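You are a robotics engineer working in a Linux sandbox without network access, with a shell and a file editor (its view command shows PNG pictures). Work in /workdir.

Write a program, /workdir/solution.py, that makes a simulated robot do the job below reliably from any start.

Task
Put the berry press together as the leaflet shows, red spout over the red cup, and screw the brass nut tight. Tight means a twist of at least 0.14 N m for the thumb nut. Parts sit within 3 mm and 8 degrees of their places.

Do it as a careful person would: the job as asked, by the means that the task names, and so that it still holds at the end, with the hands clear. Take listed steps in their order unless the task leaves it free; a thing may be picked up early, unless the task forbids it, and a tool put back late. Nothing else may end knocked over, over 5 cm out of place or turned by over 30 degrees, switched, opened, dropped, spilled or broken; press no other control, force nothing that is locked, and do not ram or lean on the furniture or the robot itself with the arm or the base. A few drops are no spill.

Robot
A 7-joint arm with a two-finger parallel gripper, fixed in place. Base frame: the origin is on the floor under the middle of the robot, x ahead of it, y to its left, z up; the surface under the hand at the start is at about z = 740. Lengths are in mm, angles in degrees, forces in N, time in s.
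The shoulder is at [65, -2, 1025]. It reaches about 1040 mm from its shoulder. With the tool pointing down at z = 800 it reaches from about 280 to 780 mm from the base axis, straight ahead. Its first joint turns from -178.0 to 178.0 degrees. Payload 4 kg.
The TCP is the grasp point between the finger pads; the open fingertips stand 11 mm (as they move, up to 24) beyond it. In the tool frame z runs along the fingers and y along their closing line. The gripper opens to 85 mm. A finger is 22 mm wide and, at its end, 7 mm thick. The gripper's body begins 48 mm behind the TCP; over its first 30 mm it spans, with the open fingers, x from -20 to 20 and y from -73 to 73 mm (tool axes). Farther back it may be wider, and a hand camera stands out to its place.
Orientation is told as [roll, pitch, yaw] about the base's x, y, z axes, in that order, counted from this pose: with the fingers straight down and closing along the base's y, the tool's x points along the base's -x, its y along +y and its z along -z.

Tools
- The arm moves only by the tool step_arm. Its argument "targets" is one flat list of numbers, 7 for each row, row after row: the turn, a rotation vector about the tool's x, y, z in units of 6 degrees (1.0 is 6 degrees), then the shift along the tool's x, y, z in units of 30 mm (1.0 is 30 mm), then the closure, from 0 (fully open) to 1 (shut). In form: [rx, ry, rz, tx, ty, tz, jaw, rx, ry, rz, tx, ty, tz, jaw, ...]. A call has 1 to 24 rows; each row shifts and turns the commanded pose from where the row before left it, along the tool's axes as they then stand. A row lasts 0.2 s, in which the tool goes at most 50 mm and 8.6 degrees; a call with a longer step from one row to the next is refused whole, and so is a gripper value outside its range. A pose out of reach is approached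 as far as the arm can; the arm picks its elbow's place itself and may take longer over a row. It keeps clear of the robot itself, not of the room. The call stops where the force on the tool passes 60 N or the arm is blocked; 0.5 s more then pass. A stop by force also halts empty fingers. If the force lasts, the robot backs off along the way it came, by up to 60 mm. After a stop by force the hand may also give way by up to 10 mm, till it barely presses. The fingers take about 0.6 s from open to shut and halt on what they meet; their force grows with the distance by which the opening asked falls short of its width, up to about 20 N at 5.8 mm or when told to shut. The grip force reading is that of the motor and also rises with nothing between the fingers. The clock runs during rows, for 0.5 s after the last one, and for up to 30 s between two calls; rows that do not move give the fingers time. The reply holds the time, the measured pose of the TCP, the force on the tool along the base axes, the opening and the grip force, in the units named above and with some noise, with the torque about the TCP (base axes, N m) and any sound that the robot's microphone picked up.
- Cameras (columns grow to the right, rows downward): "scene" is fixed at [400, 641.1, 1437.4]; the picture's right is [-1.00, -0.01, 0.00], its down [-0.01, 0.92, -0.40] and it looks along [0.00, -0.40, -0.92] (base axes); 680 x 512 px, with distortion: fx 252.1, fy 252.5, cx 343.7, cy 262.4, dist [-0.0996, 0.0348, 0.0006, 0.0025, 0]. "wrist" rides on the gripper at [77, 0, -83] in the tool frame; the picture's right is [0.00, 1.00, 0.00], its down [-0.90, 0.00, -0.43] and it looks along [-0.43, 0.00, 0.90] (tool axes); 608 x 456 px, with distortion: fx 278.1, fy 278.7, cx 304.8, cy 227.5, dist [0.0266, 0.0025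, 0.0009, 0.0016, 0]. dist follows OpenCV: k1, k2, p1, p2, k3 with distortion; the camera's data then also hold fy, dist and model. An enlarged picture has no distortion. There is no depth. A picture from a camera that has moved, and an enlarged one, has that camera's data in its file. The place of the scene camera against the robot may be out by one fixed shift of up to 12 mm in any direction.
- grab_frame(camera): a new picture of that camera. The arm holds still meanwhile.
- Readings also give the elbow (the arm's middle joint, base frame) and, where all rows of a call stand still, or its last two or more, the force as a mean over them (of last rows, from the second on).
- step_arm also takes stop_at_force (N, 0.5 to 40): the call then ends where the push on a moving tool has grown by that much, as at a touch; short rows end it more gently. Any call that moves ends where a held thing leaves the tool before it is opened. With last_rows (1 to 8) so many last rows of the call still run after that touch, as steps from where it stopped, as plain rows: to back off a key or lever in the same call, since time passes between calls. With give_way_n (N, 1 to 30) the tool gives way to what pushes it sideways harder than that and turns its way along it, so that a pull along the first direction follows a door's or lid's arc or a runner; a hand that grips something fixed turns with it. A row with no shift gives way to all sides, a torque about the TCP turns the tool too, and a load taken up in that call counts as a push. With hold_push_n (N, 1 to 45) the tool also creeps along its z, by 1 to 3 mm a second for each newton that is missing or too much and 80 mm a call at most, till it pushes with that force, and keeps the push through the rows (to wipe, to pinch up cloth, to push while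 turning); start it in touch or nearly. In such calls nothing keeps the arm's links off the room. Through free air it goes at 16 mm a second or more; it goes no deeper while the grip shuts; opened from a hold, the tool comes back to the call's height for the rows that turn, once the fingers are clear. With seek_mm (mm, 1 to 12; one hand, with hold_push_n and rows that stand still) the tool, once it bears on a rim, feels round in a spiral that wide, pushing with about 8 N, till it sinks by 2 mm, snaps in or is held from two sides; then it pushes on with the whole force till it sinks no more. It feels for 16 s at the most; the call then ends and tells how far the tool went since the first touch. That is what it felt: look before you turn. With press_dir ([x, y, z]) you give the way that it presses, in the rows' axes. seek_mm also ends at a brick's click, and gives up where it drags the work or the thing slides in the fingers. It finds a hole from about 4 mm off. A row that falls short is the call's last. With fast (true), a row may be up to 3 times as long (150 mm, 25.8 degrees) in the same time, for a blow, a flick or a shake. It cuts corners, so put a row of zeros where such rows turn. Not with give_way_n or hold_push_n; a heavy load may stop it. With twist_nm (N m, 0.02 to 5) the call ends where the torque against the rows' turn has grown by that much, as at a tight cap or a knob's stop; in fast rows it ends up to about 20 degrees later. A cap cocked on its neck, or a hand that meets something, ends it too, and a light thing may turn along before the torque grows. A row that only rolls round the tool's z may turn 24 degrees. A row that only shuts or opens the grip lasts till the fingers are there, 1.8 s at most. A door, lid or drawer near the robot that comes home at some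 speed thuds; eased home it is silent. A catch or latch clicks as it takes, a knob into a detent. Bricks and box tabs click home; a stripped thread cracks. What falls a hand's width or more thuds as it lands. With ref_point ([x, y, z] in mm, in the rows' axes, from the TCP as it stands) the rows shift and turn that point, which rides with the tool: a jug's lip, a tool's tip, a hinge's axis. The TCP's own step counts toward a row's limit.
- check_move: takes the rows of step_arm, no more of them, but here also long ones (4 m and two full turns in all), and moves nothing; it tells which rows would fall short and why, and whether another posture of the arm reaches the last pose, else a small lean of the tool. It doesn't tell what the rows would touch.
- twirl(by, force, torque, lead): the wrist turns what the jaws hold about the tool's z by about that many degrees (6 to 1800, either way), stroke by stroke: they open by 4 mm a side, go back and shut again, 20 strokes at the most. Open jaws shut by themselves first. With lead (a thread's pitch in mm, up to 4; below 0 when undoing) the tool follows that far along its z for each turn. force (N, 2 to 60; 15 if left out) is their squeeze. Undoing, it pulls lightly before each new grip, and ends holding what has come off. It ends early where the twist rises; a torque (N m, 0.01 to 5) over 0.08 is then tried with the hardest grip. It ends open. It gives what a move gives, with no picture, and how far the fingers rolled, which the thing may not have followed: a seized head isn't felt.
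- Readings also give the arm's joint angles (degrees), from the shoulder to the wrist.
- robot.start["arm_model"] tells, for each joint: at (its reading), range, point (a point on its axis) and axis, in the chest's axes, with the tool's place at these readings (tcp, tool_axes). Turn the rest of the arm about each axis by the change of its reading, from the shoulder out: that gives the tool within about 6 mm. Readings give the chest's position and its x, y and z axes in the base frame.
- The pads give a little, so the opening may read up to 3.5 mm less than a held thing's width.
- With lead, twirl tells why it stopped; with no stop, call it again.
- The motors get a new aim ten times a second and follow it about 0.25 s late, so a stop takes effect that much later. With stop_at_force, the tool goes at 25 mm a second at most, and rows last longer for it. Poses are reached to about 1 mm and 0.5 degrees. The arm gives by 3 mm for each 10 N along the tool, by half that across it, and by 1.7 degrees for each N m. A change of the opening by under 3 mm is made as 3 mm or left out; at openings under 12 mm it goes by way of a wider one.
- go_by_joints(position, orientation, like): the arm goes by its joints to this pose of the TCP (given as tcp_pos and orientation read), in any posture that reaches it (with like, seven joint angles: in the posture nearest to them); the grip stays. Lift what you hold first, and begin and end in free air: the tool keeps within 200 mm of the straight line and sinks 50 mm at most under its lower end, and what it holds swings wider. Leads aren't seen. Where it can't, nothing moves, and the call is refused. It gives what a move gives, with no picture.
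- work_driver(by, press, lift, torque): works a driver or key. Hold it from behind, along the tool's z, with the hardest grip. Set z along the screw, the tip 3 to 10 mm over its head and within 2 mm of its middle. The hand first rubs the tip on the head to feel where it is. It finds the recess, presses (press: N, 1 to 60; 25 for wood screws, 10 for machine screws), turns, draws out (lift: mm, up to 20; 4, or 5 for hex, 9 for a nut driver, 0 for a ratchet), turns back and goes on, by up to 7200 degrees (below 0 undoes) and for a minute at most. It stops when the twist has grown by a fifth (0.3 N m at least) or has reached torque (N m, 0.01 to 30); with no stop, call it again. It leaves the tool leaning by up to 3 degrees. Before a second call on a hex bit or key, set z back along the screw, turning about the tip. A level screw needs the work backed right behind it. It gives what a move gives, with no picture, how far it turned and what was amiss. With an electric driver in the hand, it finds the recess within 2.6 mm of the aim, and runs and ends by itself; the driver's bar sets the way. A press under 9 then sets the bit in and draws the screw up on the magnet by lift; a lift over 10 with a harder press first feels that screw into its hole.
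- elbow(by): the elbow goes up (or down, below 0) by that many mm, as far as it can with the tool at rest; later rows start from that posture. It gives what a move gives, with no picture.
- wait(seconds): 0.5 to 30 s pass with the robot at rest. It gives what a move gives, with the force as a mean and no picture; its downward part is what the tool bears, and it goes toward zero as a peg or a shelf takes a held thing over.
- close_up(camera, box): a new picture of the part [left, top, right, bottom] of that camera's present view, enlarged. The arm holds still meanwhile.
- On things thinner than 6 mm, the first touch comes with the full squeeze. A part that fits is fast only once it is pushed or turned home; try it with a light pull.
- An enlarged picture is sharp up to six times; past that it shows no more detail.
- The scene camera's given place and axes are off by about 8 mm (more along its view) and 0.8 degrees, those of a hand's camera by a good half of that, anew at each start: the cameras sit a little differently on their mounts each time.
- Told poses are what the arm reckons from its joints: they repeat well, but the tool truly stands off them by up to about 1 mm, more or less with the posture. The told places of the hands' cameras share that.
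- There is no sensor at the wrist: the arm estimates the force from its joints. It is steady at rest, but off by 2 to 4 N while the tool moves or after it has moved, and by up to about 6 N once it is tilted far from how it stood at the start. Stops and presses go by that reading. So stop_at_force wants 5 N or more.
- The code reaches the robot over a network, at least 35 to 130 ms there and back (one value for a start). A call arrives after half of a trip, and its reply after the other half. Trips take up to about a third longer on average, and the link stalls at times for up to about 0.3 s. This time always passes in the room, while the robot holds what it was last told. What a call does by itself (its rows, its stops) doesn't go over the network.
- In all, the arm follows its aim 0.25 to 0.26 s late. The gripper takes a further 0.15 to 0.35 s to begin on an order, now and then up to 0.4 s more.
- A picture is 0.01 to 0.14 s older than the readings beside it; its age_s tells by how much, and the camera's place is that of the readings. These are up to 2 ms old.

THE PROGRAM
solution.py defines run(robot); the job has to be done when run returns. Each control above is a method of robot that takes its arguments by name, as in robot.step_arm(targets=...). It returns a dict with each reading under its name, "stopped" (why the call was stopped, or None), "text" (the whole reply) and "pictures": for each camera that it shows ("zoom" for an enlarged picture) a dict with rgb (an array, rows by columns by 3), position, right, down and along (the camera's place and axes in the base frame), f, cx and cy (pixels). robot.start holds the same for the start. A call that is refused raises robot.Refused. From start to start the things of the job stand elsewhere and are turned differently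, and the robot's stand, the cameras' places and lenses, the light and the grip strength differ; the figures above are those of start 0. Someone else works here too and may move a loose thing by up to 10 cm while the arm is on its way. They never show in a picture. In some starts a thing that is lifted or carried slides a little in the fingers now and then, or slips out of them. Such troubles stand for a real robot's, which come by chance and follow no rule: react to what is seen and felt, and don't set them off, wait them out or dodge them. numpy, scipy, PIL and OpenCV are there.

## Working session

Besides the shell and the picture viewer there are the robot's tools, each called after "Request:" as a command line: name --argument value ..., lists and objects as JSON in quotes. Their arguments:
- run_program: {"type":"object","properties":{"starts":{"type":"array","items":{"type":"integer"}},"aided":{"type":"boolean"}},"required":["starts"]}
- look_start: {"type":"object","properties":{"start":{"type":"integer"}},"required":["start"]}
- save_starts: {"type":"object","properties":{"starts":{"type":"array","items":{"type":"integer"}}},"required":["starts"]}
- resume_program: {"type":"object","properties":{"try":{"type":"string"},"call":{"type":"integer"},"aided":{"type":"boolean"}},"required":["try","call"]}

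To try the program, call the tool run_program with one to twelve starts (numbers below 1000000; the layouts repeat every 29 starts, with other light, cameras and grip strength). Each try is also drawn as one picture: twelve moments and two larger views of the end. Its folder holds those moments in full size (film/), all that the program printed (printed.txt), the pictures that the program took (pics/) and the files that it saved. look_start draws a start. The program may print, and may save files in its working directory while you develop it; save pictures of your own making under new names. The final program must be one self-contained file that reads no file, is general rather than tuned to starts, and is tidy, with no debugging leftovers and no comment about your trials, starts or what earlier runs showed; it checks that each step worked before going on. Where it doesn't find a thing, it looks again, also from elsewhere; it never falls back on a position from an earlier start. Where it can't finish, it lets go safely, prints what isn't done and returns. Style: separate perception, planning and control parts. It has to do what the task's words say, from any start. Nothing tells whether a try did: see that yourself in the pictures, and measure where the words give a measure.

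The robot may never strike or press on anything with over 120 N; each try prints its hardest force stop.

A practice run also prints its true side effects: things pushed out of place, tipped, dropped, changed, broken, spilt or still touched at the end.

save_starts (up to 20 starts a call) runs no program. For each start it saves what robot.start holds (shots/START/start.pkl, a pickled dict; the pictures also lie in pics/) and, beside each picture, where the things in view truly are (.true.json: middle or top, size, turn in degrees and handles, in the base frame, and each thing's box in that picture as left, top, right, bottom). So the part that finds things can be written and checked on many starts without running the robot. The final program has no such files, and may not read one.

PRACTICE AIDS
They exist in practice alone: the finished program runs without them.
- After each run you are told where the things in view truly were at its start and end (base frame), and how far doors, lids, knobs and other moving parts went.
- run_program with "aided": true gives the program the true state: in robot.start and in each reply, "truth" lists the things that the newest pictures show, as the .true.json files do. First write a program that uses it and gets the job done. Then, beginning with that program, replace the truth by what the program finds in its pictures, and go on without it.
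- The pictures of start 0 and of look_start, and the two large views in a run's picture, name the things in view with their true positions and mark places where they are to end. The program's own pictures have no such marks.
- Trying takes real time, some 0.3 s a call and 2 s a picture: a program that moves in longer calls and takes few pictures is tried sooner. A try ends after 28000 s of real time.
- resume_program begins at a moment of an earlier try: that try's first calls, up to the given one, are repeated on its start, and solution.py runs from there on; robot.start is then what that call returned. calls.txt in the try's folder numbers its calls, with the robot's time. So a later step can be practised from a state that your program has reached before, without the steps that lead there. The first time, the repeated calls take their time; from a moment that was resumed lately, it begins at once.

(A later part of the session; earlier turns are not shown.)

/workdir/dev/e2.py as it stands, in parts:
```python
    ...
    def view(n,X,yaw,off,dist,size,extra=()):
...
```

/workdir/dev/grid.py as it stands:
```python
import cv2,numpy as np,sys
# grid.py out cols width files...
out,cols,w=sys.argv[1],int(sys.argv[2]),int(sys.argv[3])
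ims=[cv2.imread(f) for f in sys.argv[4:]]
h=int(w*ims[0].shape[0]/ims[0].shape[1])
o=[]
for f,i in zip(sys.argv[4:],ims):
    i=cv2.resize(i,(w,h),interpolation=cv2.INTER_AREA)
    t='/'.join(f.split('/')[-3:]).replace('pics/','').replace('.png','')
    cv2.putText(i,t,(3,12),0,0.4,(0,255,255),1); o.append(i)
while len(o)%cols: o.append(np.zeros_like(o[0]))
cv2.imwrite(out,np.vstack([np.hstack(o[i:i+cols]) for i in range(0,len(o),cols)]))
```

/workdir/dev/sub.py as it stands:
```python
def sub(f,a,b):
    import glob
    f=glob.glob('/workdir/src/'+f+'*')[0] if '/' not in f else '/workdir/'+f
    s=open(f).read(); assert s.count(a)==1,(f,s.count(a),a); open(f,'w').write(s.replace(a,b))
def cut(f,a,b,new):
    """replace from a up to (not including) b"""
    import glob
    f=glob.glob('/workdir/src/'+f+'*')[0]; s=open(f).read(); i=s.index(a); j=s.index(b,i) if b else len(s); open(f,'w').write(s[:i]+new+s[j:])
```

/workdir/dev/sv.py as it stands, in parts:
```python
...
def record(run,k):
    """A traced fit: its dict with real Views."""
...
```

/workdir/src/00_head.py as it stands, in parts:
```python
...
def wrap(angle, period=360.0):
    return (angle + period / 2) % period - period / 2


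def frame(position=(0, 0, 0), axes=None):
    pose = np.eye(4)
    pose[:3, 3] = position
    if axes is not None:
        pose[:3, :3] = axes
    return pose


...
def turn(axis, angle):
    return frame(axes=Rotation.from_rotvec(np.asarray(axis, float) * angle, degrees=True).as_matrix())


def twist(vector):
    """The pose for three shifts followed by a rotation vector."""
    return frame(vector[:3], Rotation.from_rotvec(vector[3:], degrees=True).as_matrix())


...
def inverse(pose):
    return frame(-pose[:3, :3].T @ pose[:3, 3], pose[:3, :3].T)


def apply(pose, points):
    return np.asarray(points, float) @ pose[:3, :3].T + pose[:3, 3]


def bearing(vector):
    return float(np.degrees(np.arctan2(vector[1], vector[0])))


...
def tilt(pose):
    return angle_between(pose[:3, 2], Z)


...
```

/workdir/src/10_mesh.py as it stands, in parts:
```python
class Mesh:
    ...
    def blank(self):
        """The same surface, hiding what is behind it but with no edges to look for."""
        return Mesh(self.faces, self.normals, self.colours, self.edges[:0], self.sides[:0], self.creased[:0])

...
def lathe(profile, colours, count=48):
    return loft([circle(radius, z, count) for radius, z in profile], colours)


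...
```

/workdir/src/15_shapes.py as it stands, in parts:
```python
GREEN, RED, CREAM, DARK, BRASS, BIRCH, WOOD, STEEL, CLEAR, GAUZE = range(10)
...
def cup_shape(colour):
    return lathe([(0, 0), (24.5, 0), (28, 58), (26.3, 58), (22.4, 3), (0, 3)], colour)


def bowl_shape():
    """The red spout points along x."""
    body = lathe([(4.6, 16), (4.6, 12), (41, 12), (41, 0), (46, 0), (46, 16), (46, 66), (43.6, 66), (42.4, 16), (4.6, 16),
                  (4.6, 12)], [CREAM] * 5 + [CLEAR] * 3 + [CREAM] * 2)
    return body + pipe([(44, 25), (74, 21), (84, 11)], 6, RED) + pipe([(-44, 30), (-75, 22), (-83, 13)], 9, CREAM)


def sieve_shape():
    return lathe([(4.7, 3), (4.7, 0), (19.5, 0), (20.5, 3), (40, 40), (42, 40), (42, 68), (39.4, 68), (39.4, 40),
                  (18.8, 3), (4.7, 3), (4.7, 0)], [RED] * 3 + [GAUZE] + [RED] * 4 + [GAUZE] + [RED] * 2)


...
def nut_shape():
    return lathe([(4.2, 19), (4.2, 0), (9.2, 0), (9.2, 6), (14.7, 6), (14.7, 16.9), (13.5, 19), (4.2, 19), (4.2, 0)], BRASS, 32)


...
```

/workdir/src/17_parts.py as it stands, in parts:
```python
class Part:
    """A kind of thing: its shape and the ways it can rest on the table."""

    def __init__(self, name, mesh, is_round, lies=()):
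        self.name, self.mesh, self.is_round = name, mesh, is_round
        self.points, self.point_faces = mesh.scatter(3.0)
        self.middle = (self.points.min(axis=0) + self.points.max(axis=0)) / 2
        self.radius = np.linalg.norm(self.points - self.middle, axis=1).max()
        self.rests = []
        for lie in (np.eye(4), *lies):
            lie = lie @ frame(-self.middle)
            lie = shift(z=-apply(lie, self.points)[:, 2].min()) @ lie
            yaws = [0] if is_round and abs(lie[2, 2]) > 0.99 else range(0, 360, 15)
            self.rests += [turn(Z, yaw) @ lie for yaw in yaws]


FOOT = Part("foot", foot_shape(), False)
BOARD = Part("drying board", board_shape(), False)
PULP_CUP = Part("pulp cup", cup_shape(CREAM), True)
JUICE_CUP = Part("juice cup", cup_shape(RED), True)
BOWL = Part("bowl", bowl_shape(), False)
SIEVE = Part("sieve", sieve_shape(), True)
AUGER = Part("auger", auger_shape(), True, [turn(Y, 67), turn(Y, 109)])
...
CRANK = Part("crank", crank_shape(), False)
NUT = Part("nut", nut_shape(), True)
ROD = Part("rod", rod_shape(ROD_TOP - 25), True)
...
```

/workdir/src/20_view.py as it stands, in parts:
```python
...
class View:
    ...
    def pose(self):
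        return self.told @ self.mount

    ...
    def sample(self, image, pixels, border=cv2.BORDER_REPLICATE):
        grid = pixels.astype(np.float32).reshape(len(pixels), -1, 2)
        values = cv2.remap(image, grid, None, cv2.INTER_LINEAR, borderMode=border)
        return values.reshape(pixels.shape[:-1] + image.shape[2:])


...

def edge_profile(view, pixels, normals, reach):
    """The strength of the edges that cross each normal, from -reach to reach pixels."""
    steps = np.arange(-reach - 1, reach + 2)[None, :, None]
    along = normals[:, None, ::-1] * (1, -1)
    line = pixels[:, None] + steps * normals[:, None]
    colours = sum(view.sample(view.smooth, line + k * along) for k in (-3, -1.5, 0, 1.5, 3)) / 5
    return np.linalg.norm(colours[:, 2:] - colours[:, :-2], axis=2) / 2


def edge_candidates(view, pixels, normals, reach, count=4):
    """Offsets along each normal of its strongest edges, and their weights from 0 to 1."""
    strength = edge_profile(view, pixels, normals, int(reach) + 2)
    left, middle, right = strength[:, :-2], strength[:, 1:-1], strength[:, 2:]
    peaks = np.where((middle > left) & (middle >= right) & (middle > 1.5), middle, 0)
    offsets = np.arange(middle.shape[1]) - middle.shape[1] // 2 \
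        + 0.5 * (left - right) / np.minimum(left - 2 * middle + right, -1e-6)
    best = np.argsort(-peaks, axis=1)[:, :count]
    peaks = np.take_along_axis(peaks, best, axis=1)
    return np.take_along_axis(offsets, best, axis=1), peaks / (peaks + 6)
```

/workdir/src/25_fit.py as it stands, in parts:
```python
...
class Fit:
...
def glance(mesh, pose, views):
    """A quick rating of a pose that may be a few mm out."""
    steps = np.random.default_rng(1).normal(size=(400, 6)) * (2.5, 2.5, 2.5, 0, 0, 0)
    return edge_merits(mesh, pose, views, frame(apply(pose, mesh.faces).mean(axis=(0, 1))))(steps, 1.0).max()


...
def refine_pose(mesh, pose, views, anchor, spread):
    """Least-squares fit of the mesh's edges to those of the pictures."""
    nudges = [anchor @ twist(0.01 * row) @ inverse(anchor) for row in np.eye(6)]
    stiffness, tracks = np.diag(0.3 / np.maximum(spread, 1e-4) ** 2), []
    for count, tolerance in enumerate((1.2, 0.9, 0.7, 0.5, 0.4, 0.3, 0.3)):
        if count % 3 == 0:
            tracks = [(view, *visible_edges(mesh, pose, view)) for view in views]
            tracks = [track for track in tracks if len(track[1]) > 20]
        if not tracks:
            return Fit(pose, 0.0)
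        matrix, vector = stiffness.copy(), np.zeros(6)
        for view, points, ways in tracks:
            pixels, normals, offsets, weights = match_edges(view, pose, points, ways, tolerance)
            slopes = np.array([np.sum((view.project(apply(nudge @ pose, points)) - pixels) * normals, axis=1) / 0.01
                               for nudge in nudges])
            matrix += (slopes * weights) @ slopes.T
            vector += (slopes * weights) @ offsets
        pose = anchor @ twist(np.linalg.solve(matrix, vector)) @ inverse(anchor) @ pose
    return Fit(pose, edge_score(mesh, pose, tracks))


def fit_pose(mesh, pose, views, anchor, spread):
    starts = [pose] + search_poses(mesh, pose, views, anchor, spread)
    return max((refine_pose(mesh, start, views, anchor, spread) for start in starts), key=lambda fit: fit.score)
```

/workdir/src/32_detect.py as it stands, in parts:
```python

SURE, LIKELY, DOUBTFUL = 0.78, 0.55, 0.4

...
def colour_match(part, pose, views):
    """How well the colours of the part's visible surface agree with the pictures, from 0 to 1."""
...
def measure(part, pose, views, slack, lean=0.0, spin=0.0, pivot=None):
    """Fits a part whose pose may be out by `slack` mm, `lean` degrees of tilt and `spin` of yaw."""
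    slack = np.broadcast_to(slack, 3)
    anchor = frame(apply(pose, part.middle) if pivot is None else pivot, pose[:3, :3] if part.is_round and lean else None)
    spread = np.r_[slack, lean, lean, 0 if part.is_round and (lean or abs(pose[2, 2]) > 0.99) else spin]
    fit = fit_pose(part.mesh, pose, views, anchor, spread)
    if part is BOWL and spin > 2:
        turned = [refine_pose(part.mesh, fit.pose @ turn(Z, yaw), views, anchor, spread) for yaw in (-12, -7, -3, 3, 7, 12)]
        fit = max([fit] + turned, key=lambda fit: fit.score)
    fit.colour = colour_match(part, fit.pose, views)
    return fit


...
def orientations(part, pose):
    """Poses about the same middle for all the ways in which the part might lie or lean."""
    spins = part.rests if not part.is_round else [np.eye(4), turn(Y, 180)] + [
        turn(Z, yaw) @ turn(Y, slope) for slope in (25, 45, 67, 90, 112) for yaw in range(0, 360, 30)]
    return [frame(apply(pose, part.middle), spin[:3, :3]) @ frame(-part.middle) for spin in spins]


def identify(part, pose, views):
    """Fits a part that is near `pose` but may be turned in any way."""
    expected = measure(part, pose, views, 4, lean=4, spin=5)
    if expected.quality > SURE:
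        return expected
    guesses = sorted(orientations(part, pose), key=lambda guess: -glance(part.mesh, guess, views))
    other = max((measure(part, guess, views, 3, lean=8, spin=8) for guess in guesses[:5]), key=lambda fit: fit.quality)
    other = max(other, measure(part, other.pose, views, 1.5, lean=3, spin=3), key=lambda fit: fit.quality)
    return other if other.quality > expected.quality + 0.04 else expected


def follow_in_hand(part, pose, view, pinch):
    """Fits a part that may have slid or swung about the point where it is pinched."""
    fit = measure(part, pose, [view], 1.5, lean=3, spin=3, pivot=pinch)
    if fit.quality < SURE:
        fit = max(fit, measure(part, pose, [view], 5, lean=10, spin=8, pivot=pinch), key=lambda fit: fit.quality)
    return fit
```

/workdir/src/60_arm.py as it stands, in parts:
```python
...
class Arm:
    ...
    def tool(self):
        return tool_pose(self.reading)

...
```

View /workdir/view/m.png

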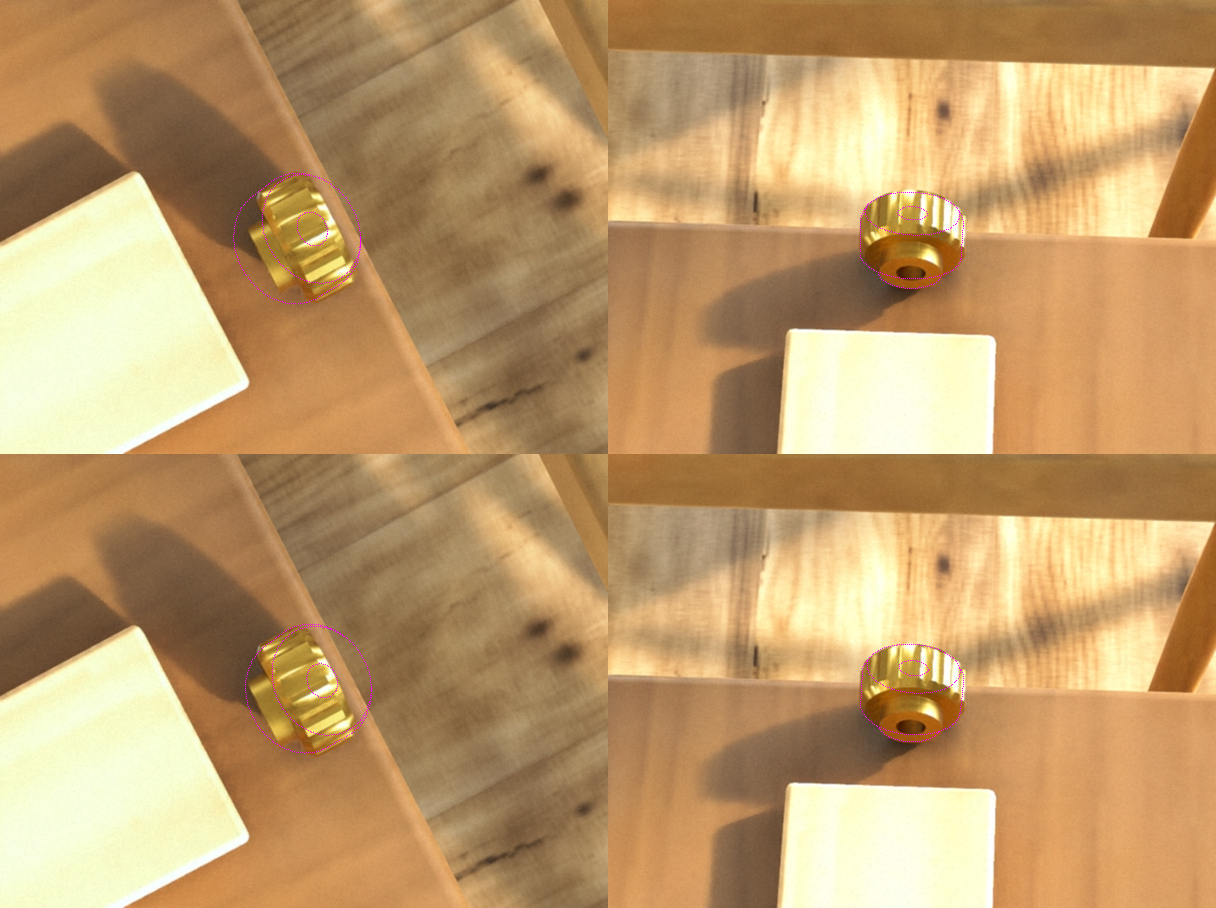

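```bash
cd /workdir && python - <<'E'
exec(open('/workdir/dev/sub.py').read())
cut('25','def edge_profile','def edge_candidates','''def edge_profile(view, pixels, normals, reach):
    """The strength of the edges that squarely cross each normal, from -reach to reach pixels."""
    steps = np.arange(-reach - 1, reach + 2)[None, :, None]
    along = normals[:, None, ::-1] * (1, -1)
    line = pixels[:, None] + steps * normals[:, None]
    strips = np.array([view.sample(view.smooth, line + k * along) for k in (-3, -1.5, 0, 1.5, 3)])
    colours, slant = strips.mean(axis=0), np.linalg.norm(strips[3] + strips[4] - strips[0] - strips[1], axis=2) / 9
    return np.linalg.norm(colours[:, 2:] - colours[:, :-2], axis=2) / 2 - SLANT * slant[:, 1:-1]


SLANT = 1.5


''')
E
cat > dev/f4.py <<'E'
exec(open('/workdir/dev/sv.py').read())
import re
recs=[]
for f in sorted(glob.glob('/workdir/runs/02[01]_start*/log.txt')):
    for l in open(f):
        m=re.search(r'o(\d+) locate (.*?) s\d',l)
        if m: recs.append((f.split('/')[-2],int(m.group(1)),m.group(2)))
seen={}; sel=[]
for r in recs:
    seen[r[2]]=seen.get(r[2],0)+1
    if seen[r[2]]%4==1 or r[:2] in (('021_start3',73),): sel.append(r)
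part_=int(sys.argv[1])
for run,k,name in sel[part_::2]:
    d=record(run,k); part,views=d['part'],d['views']
    if part is FOOT or not d['truth']: continue
    t=d['truth']; mid=np.array(t['centre'])
    if np.linalg.norm(apply(d['pose'],part.middle)-mid)>25: continue
    o=f"{run[4:]:8} {k:3} {name:10} tt{t['tilt']:3}"
    gs=orientations(part,d['pose'])
    if name!='nut' or t['tilt']<5: gs=sorted(gs,key=lambda g:-glance(part.mesh,g,views))[:10]
    for SLANT in (0,1.5,2.5):
        fits=[measure(part,d['pose'],views,4,lean=4,spin=5)]+[measure(part,g,views,3,lean=8,spin=8) for g in gs]
        ok=[abs(tilt(f.pose)-t['tilt'])<8 and np.linalg.norm(apply(f.pose,part.middle)-mid)<6 and (part.is_round or abs(wrap(bearing(f.pose[:3,0])-t['yaw']))<8) for f in fits]
        b=lambda w:max([f.quality for f,k in zip(fits,ok) if k==w],default=0)
        o+=f" | exp {fits[0].quality:.2f}{'+' if ok[0] else '-'} true {b(True):.2f} wrong {b(False):.2f}"
    print(o,flush=True)
E
export OMP_NUM_THREADS=1 OPENBLAS_NUM_THREADS=1; (timeout 560 python dev/f4.py 0 > /tmp/f4a.txt 2>&1 & timeout 560 python dev/f4.py 1 > /tmp/f4b.txt 2>&1; wait); sort -k3,3 /tmp/f4a.txt /tmp/f4b.txt
```

```text
start0    38 auger      tt  0 | exp 0.83+ true 0.84 wrong 0.27 | exp 0.83+ true 0.84 wrong 0.27 | exp 0.83+ true 0.84 wrong 0.27
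start1    38 auger      tt  0 | exp 0.71+ true 0.72 wrong 0.00 | exp 0.71+ true 0.72 wrong 0.00 | exp 0.71+ true 0.72 wrong 0.00
start3    38 auger      tt  0 | exp 0.72+ true 0.77 wrong 0.49 | exp 0.72+ true 0.77 wrong 0.49 | exp 0.72+ true 0.77 wrong 0.49
start8    41 auger      tt109 | exp 0.75+ true 0.75 wrong 0.54 | exp 0.75+ true 0.75 wrong 0.54 | exp 0.75+ true 0.75 wrong 0.54
start0    28 bowl       tt  0 | exp 0.65+ true 0.65 wrong 0.57 | exp 0.65+ true 0.65 wrong 0.57 | exp 0.65+ true 0.65 wrong 0.57
start1    18 bowl       tt  0 | exp 0.69+ true 0.70 wrong 0.60 | exp 0.69+ true 0.70 wrong 0.60 | exp 0.69+ true 0.70 wrong 0.60
start3    28 bowl       tt  0 | exp 0.69+ true 0.69 wrong 0.59 | exp 0.69+ true 0.69 wrong 0.59 | exp 0.69+ true 0.69 wrong 0.59
start6    28 bowl       tt  0 | exp 0.67+ true 0.67 wrong 0.61 | exp 0.67+ true 0.67 wrong 0.61 | exp 0.67+ true 0.67 wrong 0.61
start7    18 bowl       tt  0 | exp 0.77+ true 0.77 wrong 0.68 | exp 0.77+ true 0.77 wrong 0.68 | exp 0.77+ true 0.77 wrong 0.68
start8    21 bowl       tt  0 | exp 0.67+ true 0.68 wrong 0.57 | exp 0.67+ true 0.68 wrong 0.57 | exp 0.67+ true 0.68 wrong 0.57
start0    64 crank      tt  0 | exp 0.68+ true 0.68 wrong 0.48 | exp 0.68+ true 0.68 wrong 0.48 | exp 0.68+ true 0.68 wrong 0.48
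start1    64 crank      tt  0 | exp 0.81+ true 0.86 wrong 0.48 | exp 0.81+ true 0.86 wrong 0.48 | exp 0.81+ true 0.86 wrong 0.48
start3    72 crank      tt  4 | exp 0.84+ true 0.84 wrong 0.51 | exp 0.84+ true 0.84 wrong 0.51 | exp 0.84+ true 0.84 wrong 0.51
start8    75 crank      tt  4 | exp 0.86+ true 0.86 wrong 0.49 | exp 0.86+ true 0.86 wrong 0.49 | exp 0.86+ true 0.86 wrong 0.49
start0    47 hopper     tt  0 | exp 0.81+ true 0.82 wrong 0.00 | exp 0.81+ true 0.82 wrong 0.00 | exp 0.81+ true 0.82 wrong 0.00
start1    47 hopper     tt  0 | exp 0.79+ true 0.79 wrong 0.00 | exp 0.79+ true 0.79 wrong 0.00 | exp 0.79+ true 0.79 wrong 0.00
start3    47 hopper     tt  0 | exp 0.83+ true 0.83 wrong 0.50 | exp 0.83+ true 0.83 wrong 0.50 | exp 0.83+ true 0.83 wrong 0.50
start8    50 hopper     tt  0 | exp 0.81+ true 0.81 wrong 0.48 | exp 0.81+ true 0.81 wrong 0.48 | exp 0.81+ true 0.81 wrong 0.48
start0    17 juice cup  tt  0 | exp 0.80+ true 0.85 wrong 0.81 | exp 0.80+ true 0.85 wrong 0.81 | exp 0.80+ true 0.85 wrong 0.81
start1    10 juice cup  tt  0 | exp 0.87+ true 0.88 wrong 0.81 | exp 0.87+ true 0.88 wrong 0.81 | exp 0.87+ true 0.88 wrong 0.81
start2    10 juice cup  tt  0 | exp 0.89+ true 0.91 wrong 0.73 | exp 0.89+ true 0.91 wrong 0.73 | exp 0.89+ true 0.91 wrong 0.73
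start3    17 juice cup  tt  0 | exp 0.83+ true 0.83 wrong 0.70 | exp 0.83+ true 0.83 wrong 0.70 | exp 0.83+ true 0.83 wrong 0.70
start6    17 juice cup  tt  0 | exp 0.82+ true 0.84 wrong 0.78 | exp 0.82+ true 0.84 wrong 0.78 | exp 0.82+ true 0.84 wrong 0.78
start9    17 juice cup  tt  0 | exp 0.90+ true 0.90 wrong 0.80 | exp 0.90+ true 0.90 wrong 0.80 | exp 0.90+ true 0.90 wrong 0.80
start0    82 nut        tt  0 | exp 0.91+ true 0.92 wrong 0.80 | exp 0.91+ true 0.92 wrong 0.80 | exp 0.91+ true 0.92 wrong 0.80
start1    73 nut        tt  0 | exp 0.93+ true 0.94 wrong 0.00 | exp 0.93+ true 0.94 wrong 0.00 | exp 0.93+ true 0.94 wrong 0.00
start11   73 nut        tt  0 | exp 0.92+ true 0.93 wrong 0.00 | exp 0.92+ true 0.93 wrong 0.00 | exp 0.92+ true 0.93 wrong 0.00
start3    73 nut        tt 90 | exp 0.52- true 0.84 wrong 0.70 | exp 0.52- true 0.84 wrong 0.70 | exp 0.52- true 0.84 wrong 0.70
start4    85 nut        tt  0 | exp 0.91+ true 0.92 wrong 0.79 | exp 0.91+ true 0.92 wrong 0.79 | exp 0.91+ true 0.92 wrong 0.79
start0     2 pulp cup   tt  0 | exp 0.68+ true 0.69 wrong 0.67 | exp 0.68+ true 0.69 wrong 0.67 | exp 0.68+ true 0.69 wrong 0.67
start1     2 pulp cup   tt  0 | exp 0.59+ true 0.60 wrong 0.60 | exp 0.59+ true 0.60 wrong 0.60 | exp 0.59+ true 0.60 wrong 0.60
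start2     2 pulp cup   tt  0 | exp 0.64+ true 0.66 wrong 0.60 | exp 0.64+ true 0.66 wrong 0.60 | exp 0.64+ true 0.66 wrong 0.60
start3     2 pulp cup   tt  0 | exp 0.81+ true 0.82 wrong 0.68 | exp 0.81+ true 0.82 wrong 0.68 | exp 0.81+ true 0.82 wrong 0.68
start4    10 pulp cup   tt  0 | exp 0.72+ true 0.73 wrong 0.65 | exp 0.72+ true 0.73 wrong 0.65 | exp 0.72+ true 0.73 wrong 0.65
start7     9 pulp cup   tt  0 | exp 0.77+ true 0.78 wrong 0.72 | exp 0.77+ true 0.78 wrong 0.72 | exp 0.77+ true 0.78 wrong 0.72
start9     9 pulp cup   tt  0 | exp 0.80+ true 0.81 wrong 0.64 | exp 0.80+ true 0.81 wrong 0.64 | exp 0.80+ true 0.81 wrong 0.64
start1    29 sieve      tt  0 | exp 0.72+ true 0.74 wrong 0.42 | exp 0.72+ true 0.74 wrong 0.42 | exp 0.72+ true 0.74 wrong 0.42
start2    29 sieve      tt  0 | exp 0.83+ true 0.83 wrong 0.43 | exp 0.83+ true 0.83 wrong 0.43 | exp 0.83+ true 0.83 wrong 0.43
start4    30 sieve      tt  0 | exp 0.73+ true 0.74 wrong 0.41 | exp 0.73+ true 0.74 wrong 0.41 | exp 0.73+ true 0.74 wrong 0.41
start6    29 sieve      tt  0 | exp 0.64+ true 0.65 wrong 0.34 | exp 0.64+ true 0.65 wrong 0.34 | exp 0.64+ true 0.65 wrong 0.34
start7    34 sieve      tt  0 | exp 0.70+ true 0.70 wrong 0.45 | exp 0.70+ true 0.70 wrong 0.45 | exp 0.70+ true 0.70 wrong 0.45
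start8    32 sieve      tt  0 | exp 0.67+ true 0.68 wrong 0.40 | exp 0.67+ true 0.68 wrong 0.40 | exp 0.67+ true 0.68 wrong 0.40Traceback (most recent call last):
  File "<stdin>", line 2, in <module>
  File "<string>", line 8, in cut
ValueError: substring not found
```

```bash
cd /workdir && python - <<'E'
exec(open('/workdir/dev/sub.py').read())
cut('20','def edge_profile','def edge_candidates','''def edge_profile(view, pixels, normals, reach):
    """The strength of the edges that squarely cross each normal, from -reach to reach pixels."""
    steps = np.arange(-reach - 1, reach + 2)[None, :, None]
    along = normals[:, None, ::-1] * (1, -1)
    line = pixels[:, None] + steps * normals[:, None]
    strips = np.array([view.sample(view.smooth, line + k * along) for k in (-3, -1.5, 0, 1.5, 3)])
    colours, slant = strips.mean(axis=0), np.linalg.norm(strips[3] + strips[4] - strips[0] - strips[1], axis=2) / 9
    return np.linalg.norm(colours[:, 2:] - colours[:, :-2], axis=2) / 2 - SLANT * slant[:, 1:-1]


SLANT = 1.5


''')
E
sed -i 's/for SLANT in (0,1.5,2.5)/for SLANT in (1.5,2.5)/' dev/f4.py
export OMP_NUM_THREADS=1 OPENBLAS_NUM_THREADS=1; (timeout 560 python dev/f4.py 0 > /tmp/f4a.txt 2>&1 & timeout 560 python dev/f4.py 1 > /tmp/f4b.txt 2>&1; wait); sort -k3,3 /tmp/f4a.txt /tmp/f4b.txt;  python dev/grid.py view/m.png 2 950 runs/020_start1/o002*.jpg runs/021_start4/o002*.jpg runs/021_start0/o002*.jpg runs/021_start6/o029*.jpg runs/021_start0/o028*.jpg runs/021_start0/o017*.jpg
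```

```text
start0    38 auger      tt  0 | exp 0.81+ true 0.81 wrong 0.22 | exp 0.79+ true 0.79 wrong 0.19
start1    38 auger      tt  0 | exp 0.67+ true 0.68 wrong 0.00 | exp 0.64+ true 0.65 wrong 0.00
start3    38 auger      tt  0 | exp 0.66+ true 0.70 wrong 0.35 | exp 0.63+ true 0.66 wrong 0.26
start8    41 auger      tt109 | exp 0.70+ true 0.70 wrong 0.45 | exp 0.66+ true 0.66 wrong 0.40
start0    28 bowl       tt  0 | exp 0.61+ true 0.61 wrong 0.53 | exp 0.59+ true 0.59 wrong 0.50
start1    18 bowl       tt  0 | exp 0.66+ true 0.66 wrong 0.56 | exp 0.64+ true 0.65 wrong 0.54
start3    28 bowl       tt  0 | exp 0.64+ true 0.64 wrong 0.52 | exp 0.61+ true 0.61 wrong 0.50
start6    28 bowl       tt  0 | exp 0.64+ true 0.64 wrong 0.58 | exp 0.61+ true 0.61 wrong 0.56
start7    18 bowl       tt  0 | exp 0.73+ true 0.73 wrong 0.64 | exp 0.71+ true 0.71 wrong 0.62
start8    21 bowl       tt  0 | exp 0.64+ true 0.64 wrong 0.54 | exp 0.61+ true 0.62 wrong 0.52
start0    64 crank      tt  0 | exp 0.62+ true 0.63 wrong 0.46 | exp 0.61+ true 0.62 wrong 0.43
start1    64 crank      tt  0 | exp 0.76+ true 0.79 wrong 0.41 | exp 0.73+ true 0.77 wrong 0.37
start3    72 crank      tt  4 | exp 0.78+ true 0.78 wrong 0.39 | exp 0.74+ true 0.74 wrong 0.35
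start8    75 crank      tt  4 | exp 0.82+ true 0.82 wrong 0.41 | exp 0.79+ true 0.79 wrong 0.37
start0    47 hopper     tt  0 | exp 0.79+ true 0.80 wrong 0.00 | exp 0.78+ true 0.79 wrong 0.00
start1    47 hopper     tt  0 | exp 0.76+ true 0.76 wrong 0.00 | exp 0.75+ true 0.76 wrong 0.00
start3    47 hopper     tt  0 | exp 0.82+ true 0.82 wrong 0.48 | exp 0.81+ true 0.82 wrong 0.47
start8    50 hopper     tt  0 | exp 0.79+ true 0.79 wrong 0.49 | exp 0.78+ true 0.78 wrong 0.00
start0    17 juice cup  tt  0 | exp 0.79+ true 0.85 wrong 0.80 | exp 0.79+ true 0.84 wrong 0.77
start1    10 juice cup  tt  0 | exp 0.85+ true 0.87 wrong 0.75 | exp 0.83+ true 0.86 wrong 0.72
start2    10 juice cup  tt  0 | exp 0.88+ true 0.90 wrong 0.69 | exp 0.88+ true 0.88 wrong 0.65
start3    17 juice cup  tt  0 | exp 0.81+ true 0.83 wrong 0.69 | exp 0.80+ true 0.82 wrong 0.63
start6    17 juice cup  tt  0 | exp 0.81+ true 0.82 wrong 0.74 | exp 0.80+ true 0.81 wrong 0.70
start9    17 juice cup  tt  0 | exp 0.90+ true 0.90 wrong 0.76 | exp 0.89+ true 0.89 wrong 0.72
start0    82 nut        tt  0 | exp 0.82+ true 0.82 wrong 0.69 | exp 0.76+ true 0.77 wrong 0.60
start1    73 nut        tt  0 | exp 0.84+ true 0.84 wrong 0.00 | exp 0.75+ true 0.75 wrong 0.00
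start11   73 nut        tt  0 | exp 0.77+ true 0.78 wrong 0.00 | exp 0.68+ true 0.68 wrong 0.00
start3    73 nut        tt 90 | exp 0.40- true 0.73 wrong 0.59 | exp 0.34- true 0.65 wrong 0.51
start4    85 nut        tt  0 | exp 0.82+ true 0.82 wrong 0.70 | exp 0.75+ true 0.75 wrong 0.61
start0     2 pulp cup   tt  0 | exp 0.67+ true 0.68 wrong 0.66 | exp 0.67+ true 0.67 wrong 0.65
start1     2 pulp cup   tt  0 | exp 0.59+ true 0.59 wrong 0.57 | exp 0.59+ true 0.59 wrong 0.55
start2     2 pulp cup   tt  0 | exp 0.63+ true 0.65 wrong 0.57 | exp 0.62+ true 0.65 wrong 0.55
start3     2 pulp cup   tt  0 | exp 0.81+ true 0.81 wrong 0.66 | exp 0.80+ true 0.81 wrong 0.65
start4    10 pulp cup   tt  0 | exp 0.71+ true 0.71 wrong 0.62 | exp 0.71+ true 0.71 wrong 0.59
start7     9 pulp cup   tt  0 | exp 0.76+ true 0.76 wrong 0.69 | exp 0.75+ true 0.75 wrong 0.63
start9     9 pulp cup   tt  0 | exp 0.79+ true 0.80 wrong 0.63 | exp 0.79+ true 0.79 wrong 0.63
start1    29 sieve      tt  0 | exp 0.71+ true 0.73 wrong 0.35 | exp 0.70+ true 0.72 wrong 0.30
start2    29 sieve      tt  0 | exp 0.82+ true 0.82 wrong 0.38 | exp 0.81+ true 0.82 wrong 0.36
start4    30 sieve      tt  0 | exp 0.72+ true 0.73 wrong 0.34 | exp 0.70+ true 0.72 wrong 0.29
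start6    29 sieve      tt  0 | exp 0.63+ true 0.64 wrong 0.27 | exp 0.62+ true 0.62 wrong 0.24
start7    34 sieve      tt  0 | exp 0.69+ true 0.70 wrong 0.37 | exp 0.68+ true 0.69 wrong 0.34
start8    32 sieve      tt  0 | exp 0.67+ true 0.68 wrong 0.32 | exp 0.66+ true 0.67 wrong 0.28
```

View /workdir/view/m.png

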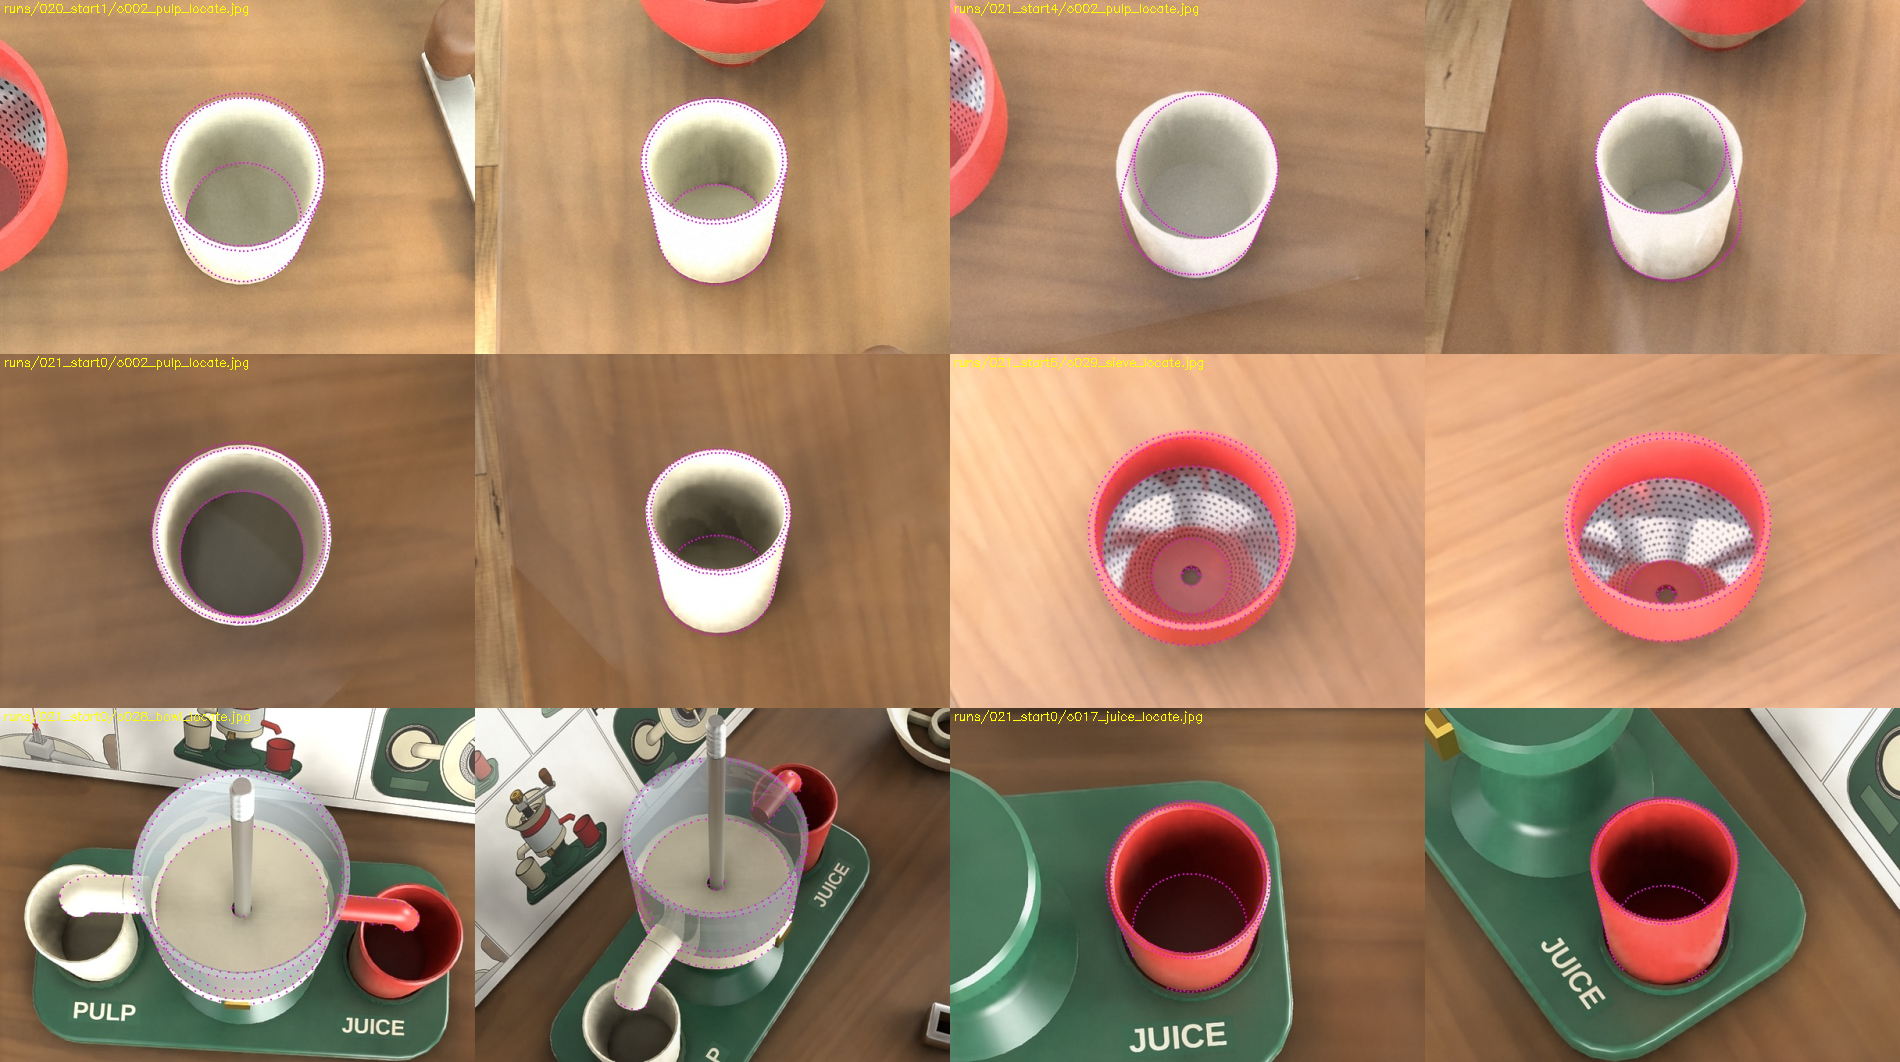

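```bash
cd /workdir && cp -r src /tmp/src_021 && python - <<'E'
exec(open('/workdir/dev/sub.py').read())
cut('20','def edge_profile','def edge_candidates','''def edge_profile(view, pixels, normals, reach):
    """The strength of the edges that cross each normal, from -reach to reach pixels."""
    steps = np.arange(-reach - 1, reach + 2)[None, :, None]
    along = normals[:, None, ::-1] * (1, -1)
    line = pixels[:, None] + steps * normals[:, None]
    colours = sum(view.sample(view.smooth, line + k * along) for k in (-3, -1.5, 0, 1.5, 3)) / 5
    return np.linalg.norm(colours[:, 2:] - colours[:, :-2], axis=2) / 2


''')
sub('15','''    return lathe([(0, 0), (24.5, 0), (28, 58), (26.3, 58), (22.4, 3), (0, 3)], colour)''',
'''    """Its floor lies in shade and shows no edge."""
    wall = lathe([(0, 0), (24.5, 0), (28, 58), (26.3, 58), (22.4, 3)], colour)
    return wall + lathe([(22.4, 3), (0, 3)], colour).blank()''')
sub('25','''        pose = anchor @ twist(np.linalg.solve(matrix, vector)) @ inverse(anchor) @ pose''',
'''        pose = anchor @ twist(np.clip(np.linalg.solve(matrix, vector), -spread, spread)) @ inverse(anchor) @ pose''')
E
cat > dev/f5.py <<'E'
# cup dimension fit from traced records, with the true centre as a reference
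exec(open('/workdir/dev/sv.py').read())
import re
recs=[]
for f in sorted(glob.glob('/workdir/runs/02[01]_start*/log.txt')):
    for l in open(f):
        m=re.search(r'o(\d+) (\w+) (\w+ cup) s\d',l)
        if m: recs.append((f.split('/')[-2],int(m.group(1)),m.group(2),m.group(3)))
sel={}
for r in recs: sel.setdefault(r[2:],[]).append(r)
data=[(r,record(*r[:2])) for k,v in sel.items() for r in v[::max(len(v)//6,1)]]
for dims in eval(sys.argv[1]):
    r0,r1,h,ri=dims; out={}
    for r,d in data:
        c=CREAM if r[3]=='pulp cup' else RED
        mesh=lathe([(0,0),(r0,0),(r1,h),(ri,h),(22.4,3)],c)+lathe([(22.4,3),(0,3)],c).blank()
        mid=np.array(d['truth']['centre']); p0=frame(mid-(0,0,29))
        if d['truth']['tilt']>1 or np.linalg.norm(mid-apply(d['fit'],(0,0,29)))>12: continue
        f=fit_pose(mesh,p0,d['views'],frame(mid),np.array([2,2,2,2,2,0.]))
        out.setdefault(r[2:],[]).append([f.score,*(apply(f.pose,(0,0,h/2))-mid),tilt(f.pose)])
    print(dims,' | '.join(f"{k[0][:4]}-{k[1][0]} s{np.mean(v,0)[0]:.2f} z{np.mean(v,0)[3]:+.1f} t{np.mean(v,0)[4]:.1f}" for k,v in sorted(out.items())),flush=True)
E
python dev/f5.py "[(24.5,28,58,26.3),(24,28,58,26.3),(24,27.5,58,26),(24,27.6,58,25.6),(24.5,27.6,58,26),(23.5,27.5,58,26),(24,27.8,58,25.8),(24,27.3,58,25.6)]"
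```

```text
(24.5, 28, 58, 26.3) loca-j s0.88 z-1.2 t1.4 | loca-p s0.78 z-0.0 t0.9 | pick-j s0.95 z-5.7 t4.0 | pick-p s0.82 z+0.5 t1.2 | watc-j s0.94 z-3.6 t0.7 | watc-p s0.77 z-1.2 t1.2
(24, 28, 58, 26.3) loca-j s0.85 z-1.2 t1.8 | loca-p s0.78 z+0.1 t1.4 | pick-j s0.95 z-5.7 t4.0 | pick-p s0.82 z+0.5 t1.2 | watc-j s0.93 z-3.4 t1.1 | watc-p s0.78 z-0.7 t1.5
(24, 27.5, 58, 26) loca-j s0.84 z-0.4 t0.9 | loca-p s0.75 z-0.2 t1.2 | pick-j s0.97 z-4.1 t0.6 | pick-p s0.82 z+3.0 t1.4 | watc-j s0.94 z-2.0 t0.7 | watc-p s0.78 z+1.1 t0.5
(24, 27.6, 58, 25.6) loca-j s0.86 z-0.8 t0.7 | loca-p s0.75 z-0.2 t0.9 | pick-j s0.91 z-1.1 t7.2 | pick-p s0.80 z+2.3 t2.5 | watc-j s0.87 z-0.4 t1.1 | watc-p s0.76 z+0.1 t1.2
(24.5, 27.6, 58, 26) loca-j s0.86 z-0.5 t0.8 | loca-p s0.78 z-0.3 t0.6 | pick-j s0.97 z-4.4 t0.8 | pick-p s0.83 z+3.0 t1.2 | watc-j s0.95 z-2.3 t0.6 | watc-p s0.78 z+0.6 t0.9
(23.5, 27.5, 58, 26) loca-j s0.83 z-0.2 t1.5 | loca-p s0.73 z-0.2 t1.7 | pick-j s0.97 z-4.1 t0.6 | pick-p s0.82 z+3.0 t1.4 | watc-j s0.93 z-1.9 t1.0 | watc-p s0.78 z+1.7 t0.7
(24, 27.8, 58, 25.8) loca-j s0.88 z-1.1 t0.8 | loca-p s0.79 z-0.5 t0.7 | pick-j s0.91 z-3.0 t6.0 | pick-p s0.81 z+1.0 t1.3 | watc-j s0.88 z-1.1 t1.2 | watc-p s0.76 z-0.4 t1.2
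(24, 27.3, 58, 25.6) loca-j s0.82 z-0.4 t1.5 | loca-p s0.72 z+0.9 t1.0 | pick-j s0.89 z-2.2 t2.5 | pick-p s0.80 z+4.2 t0.9 | watc-j s0.94 z-0.8 t0.8 | watc-p s0.79 z+0.6 t0.9
```

```bash
cd /workdir && python - <<'E'
exec(open('/workdir/dev/sub.py').read())
sub('15','(24.5, 0), (28, 58), (26.3, 58), (22.4, 3)]','(24.5, 0), (27.7, 58), (26, 58), (22.4, 3)]')
sub('17','''    """A kind of thing: its shape and the ways it can rest on the table."""

    def __init__(self, name, mesh, is_round, lies=()):
        self.name, self.mesh, self.is_round = name, mesh, is_round
''','''    """A kind of thing: its shape, the ways it can rest on the table, and how clearly its edges show."""

    def __init__(self, name, mesh, is_round, lies=(), clarity=1.0):
        self.name, self.mesh, self.is_round, self.clarity = name, mesh, is_round, clarity
''')
sub('17','bowl_shape(), False)','bowl_shape(), False, clarity=0.9)')
sub('17','sieve_shape(), True)','sieve_shape(), True, clarity=0.9)')
sub('17','nut_shape(), True)','nut_shape(), True, clarity=1.1)')
sub('17','cup_shape(CREAM), True)','cup_shape(CREAM), True, clarity=0.92)')
sub('32','SURE, LIKELY, DOUBTFUL = 0.78, 0.55, 0.4','SURE, FAIR, LIKELY, DOUBTFUL = 0.8, 0.67, 0.55, 0.4')
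sub('32','''    fit.colour = colour_match(part, fit.pose, views)
    return fit''','''    return Fit(fit.pose, fit.score / part.clarity, colour_match(part, fit.pose, views))''')
cut('32','def identify','def follow_in_hand','''def best_of(fits):
    return max(fits, key=lambda fit: fit.quality)


def identify(part, pose, views):
    """Fits a part that is near `pose` but may be turned in any way; the worse the fits, the more ways are tried."""
    expected = other = measure(part, pose, views, 4, lean=4, spin=5)
    if expected.quality < SURE:
        guesses = sorted(orientations(part, pose), key=lambda guess: -glance(part.mesh, guess, views))
        other = best_of(measure(part, guess, views, 3, lean=8, spin=8) for guess in guesses[:5])
        if best_of([expected, other]).quality < FAIR:
            other = best_of([other] + [measure(part, guess, views, 3, lean=8, spin=8) for guess in guesses[5:]])
        other = best_of([other, measure(part, other.pose, views, 1.5, lean=3, spin=3)])
    return other if other.quality > expected.quality + 0.05 else expected


''')
cut('32','def follow_in_hand',None,'''def follow_in_hand(part, pose, view, tool):
    """Fits a part that may have slid in the jaws or swung about their closing line."""
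    pinch = tool[:3, 3]
    fit = measure(part, pose, [view], 1.5, lean=3, spin=3, pivot=pinch)
    if fit.quality < SURE:
        fit = best_of([fit, measure(part, pose, [view], 5, lean=10, spin=8, pivot=pinch)])
    if fit.quality < FAIR:
        swung = [tool @ turn(Y, angle) @ inverse(tool) @ pose for angle in (-45, -30, -15, 15, 30, 45)]
        other = best_of(measure(part, guess, [view], 5, lean=6, spin=6, pivot=pinch) for guess in swung)
        fit = other if other.quality > fit.quality + 0.08 else fit
    return fit
''')
sub('32','fit = max([fit] + turned, key=lambda fit: fit.score)','fit = best_of([fit] + turned)')
E
cat > dev/f4.py <<'E'
exec(open('/workdir/dev/sv.py').read())
import re
recs=[]
for f in sorted(glob.glob(f'/workdir/runs/{sys.argv[2]}_start*/log.txt')):
    for l in open(f):
        m=re.search(r'o(\d+) locate (.*?) s\d.*ttilt (\d+)',l)
        if m: recs.append((f.split('/')[-2],int(m.group(1)),m.group(2),int(m.group(3))))
seen={}; sel=[]
for r in recs:
    seen[r[2]]=seen.get(r[2],0)+1
    if seen[r[2]]%4==1 or r[3]>8 or r[:2]==('021_start4',2): sel.append(r)
rng=np.random.default_rng(0)
for run,k,name,_ in sel[int(sys.argv[1])::2]:
    d=record(run,k); part,views=d['part'],d['views']
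    if part is FOOT or not d['truth']: continue
    t=d['truth']; mid=np.array(t['centre'])
    if np.linalg.norm(apply(d['pose'],part.middle)-mid)>25: continue
    o=f"{run[4:]:8} {k:3} {name:10} tt{t['tilt']:3}"
    off=frame(apply(d['pose'],part.middle)+rng.normal(size=3)*3)@(turn(Y,90) if part.is_round else turn(Z,100))@frame(-part.middle)
    for g in (d['pose'],off):
        t0=time.time(); f=identify(part,g,views)
        ok=abs(tilt(f.pose)-t['tilt'])<5 and np.linalg.norm(apply(f.pose,part.middle)-mid)<5 and (part.is_round or abs(wrap(bearing(f.pose[:3,0])-t['yaw']))<5)
        o+=f" | {f.quality:.2f} {time.time()-t0:.0f}s "+('ok' if ok else f'WRONG tilt {tilt(f.pose):.0f} {(apply(f.pose,part.middle)-mid).round()}')
    print(o,flush=True)
E
export OMP_NUM_THREADS=1 OPENBLAS_NUM_THREADS=1; (timeout 560 python dev/f4.py 0 '02[01]' > /tmp/f4a.txt 2>&1 & timeout 560 python dev/f4.py 1 '02[01]' > /tmp/f4b.txt 2>&1; wait); sort -k3,3 /tmp/f4a.txt /tmp/f4b.txt
```

```text
start0    38 auger      tt  0 | 0.83 0s ok | 0.84 3s ok
start1    38 auger      tt  0 | 0.71 3s ok | 0.72 3s ok
start3    38 auger      tt  0 | 0.72 3s ok | 0.77 3s ok
start8    41 auger      tt109 | 0.75 2s ok | 0.74 12s ok
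start0    28 bowl       tt  0 | 0.72 5s ok | 0.74 4s ok
start1    18 bowl       tt  0 | 0.77 4s ok | 0.78 4s ok
start3    28 bowl       tt  0 | 0.76 5s ok | 0.76 5s ok
start6    28 bowl       tt  0 | 0.74 3s ok | 0.68 3s WRONG tilt 2 [ 0. -2.  1.]
start7    18 bowl       tt  0 | 0.85 1s ok | 0.85 4s ok
start8    21 bowl       tt  0 | 0.75 3s ok | 0.75 3s ok
start0    64 crank      tt  0 | 0.68 3s ok | 0.67 3s ok
start1    64 crank      tt  0 | 0.81 0s ok | 0.81 3s ok
start3    72 crank      tt  4 | 0.84 0s ok | 0.84 3s ok
start8    75 crank      tt  4 | 0.86 0s ok | 0.86 2s ok
start0    47 hopper     tt  0 | 0.81 1s ok | 0.81 3s ok
start1    47 hopper     tt  0 | 0.79 4s ok | 0.79 3s ok
start3    47 hopper     tt  0 | 0.83 0s ok | 0.83 3s ok
start8    50 hopper     tt  0 | 0.81 0s ok | 0.81 2s ok
start0    17 juice cup  tt  0 | 0.85 0s ok | 0.89 3s ok
start1    10 juice cup  tt  0 | 0.89 1s ok | 0.89 3s ok
start2    10 juice cup  tt  0 | 0.90 1s ok | 0.90 3s ok
start3    17 juice cup  tt  0 | 0.87 0s ok | 0.88 3s ok
start6    17 juice cup  tt  0 | 0.77 3s ok | 0.80 2s WRONG tilt 175 [-1. -0.  6.]
start9    17 juice cup  tt  0 | 0.91 0s ok | 0.90 2s ok
start0    82 nut        tt  0 | 0.83 1s ok | 0.83 3s ok
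start1    73 nut        tt  0 | 0.85 0s ok | 0.86 3s ok
start11   73 nut        tt  0 | 0.84 0s ok | 0.84 3s ok
start3    73 nut        tt 90 | 0.76 10s ok | 0.76 9s WRONG tilt 84 [ 0. -2. -2.]
start4    76 nut        tt 41 | 0.64 11s ok | 0.65 10s ok
start4    85 nut        tt  0 | 0.82 0s ok | 0.83 3s ok
start0     2 pulp cup   tt  0 | 0.81 0s ok | 0.83 3s ok
start1     2 pulp cup   tt  0 | 0.68 4s WRONG tilt 174 [ 1. -1.  8.] | 0.68 3s WRONG tilt 174 [ 1. -1.  8.]
start2     2 pulp cup   tt  0 | 0.76 3s ok | 0.75 3s ok
start3     2 pulp cup   tt  0 | 0.86 0s ok | 0.86 3s ok
start4     2 pulp cup   tt  0 | 0.72 3s WRONG tilt 173 [-0. -1.  8.] | 0.72 3s WRONG tilt 173 [ 0. -1.  8.]
start4    10 pulp cup   tt  0 | 0.77 2s ok | 0.77 2s ok
start7     9 pulp cup   tt  0 | 0.84 0s ok | 0.82 2s ok
start9     9 pulp cup   tt  0 | 0.84 0s ok | 0.84 2s ok
start1    29 sieve      tt  0 | 0.80 3s ok | 0.81 3s ok
start2    29 sieve      tt  0 | 0.92 0s ok | 0.92 3s ok
start4    30 sieve      tt  0 | 0.81 0s ok | 0.82 3s ok
start6    29 sieve      tt  0 | 0.71 2s ok | 0.73 2s WRONG tilt 6 [-1. -2. -5.]
start7    34 sieve      tt  0 | 0.78 3s ok | 0.79 3s ok
start8    32 sieve      tt  0 | 0.75 2s ok | 0.74 2s ok
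```

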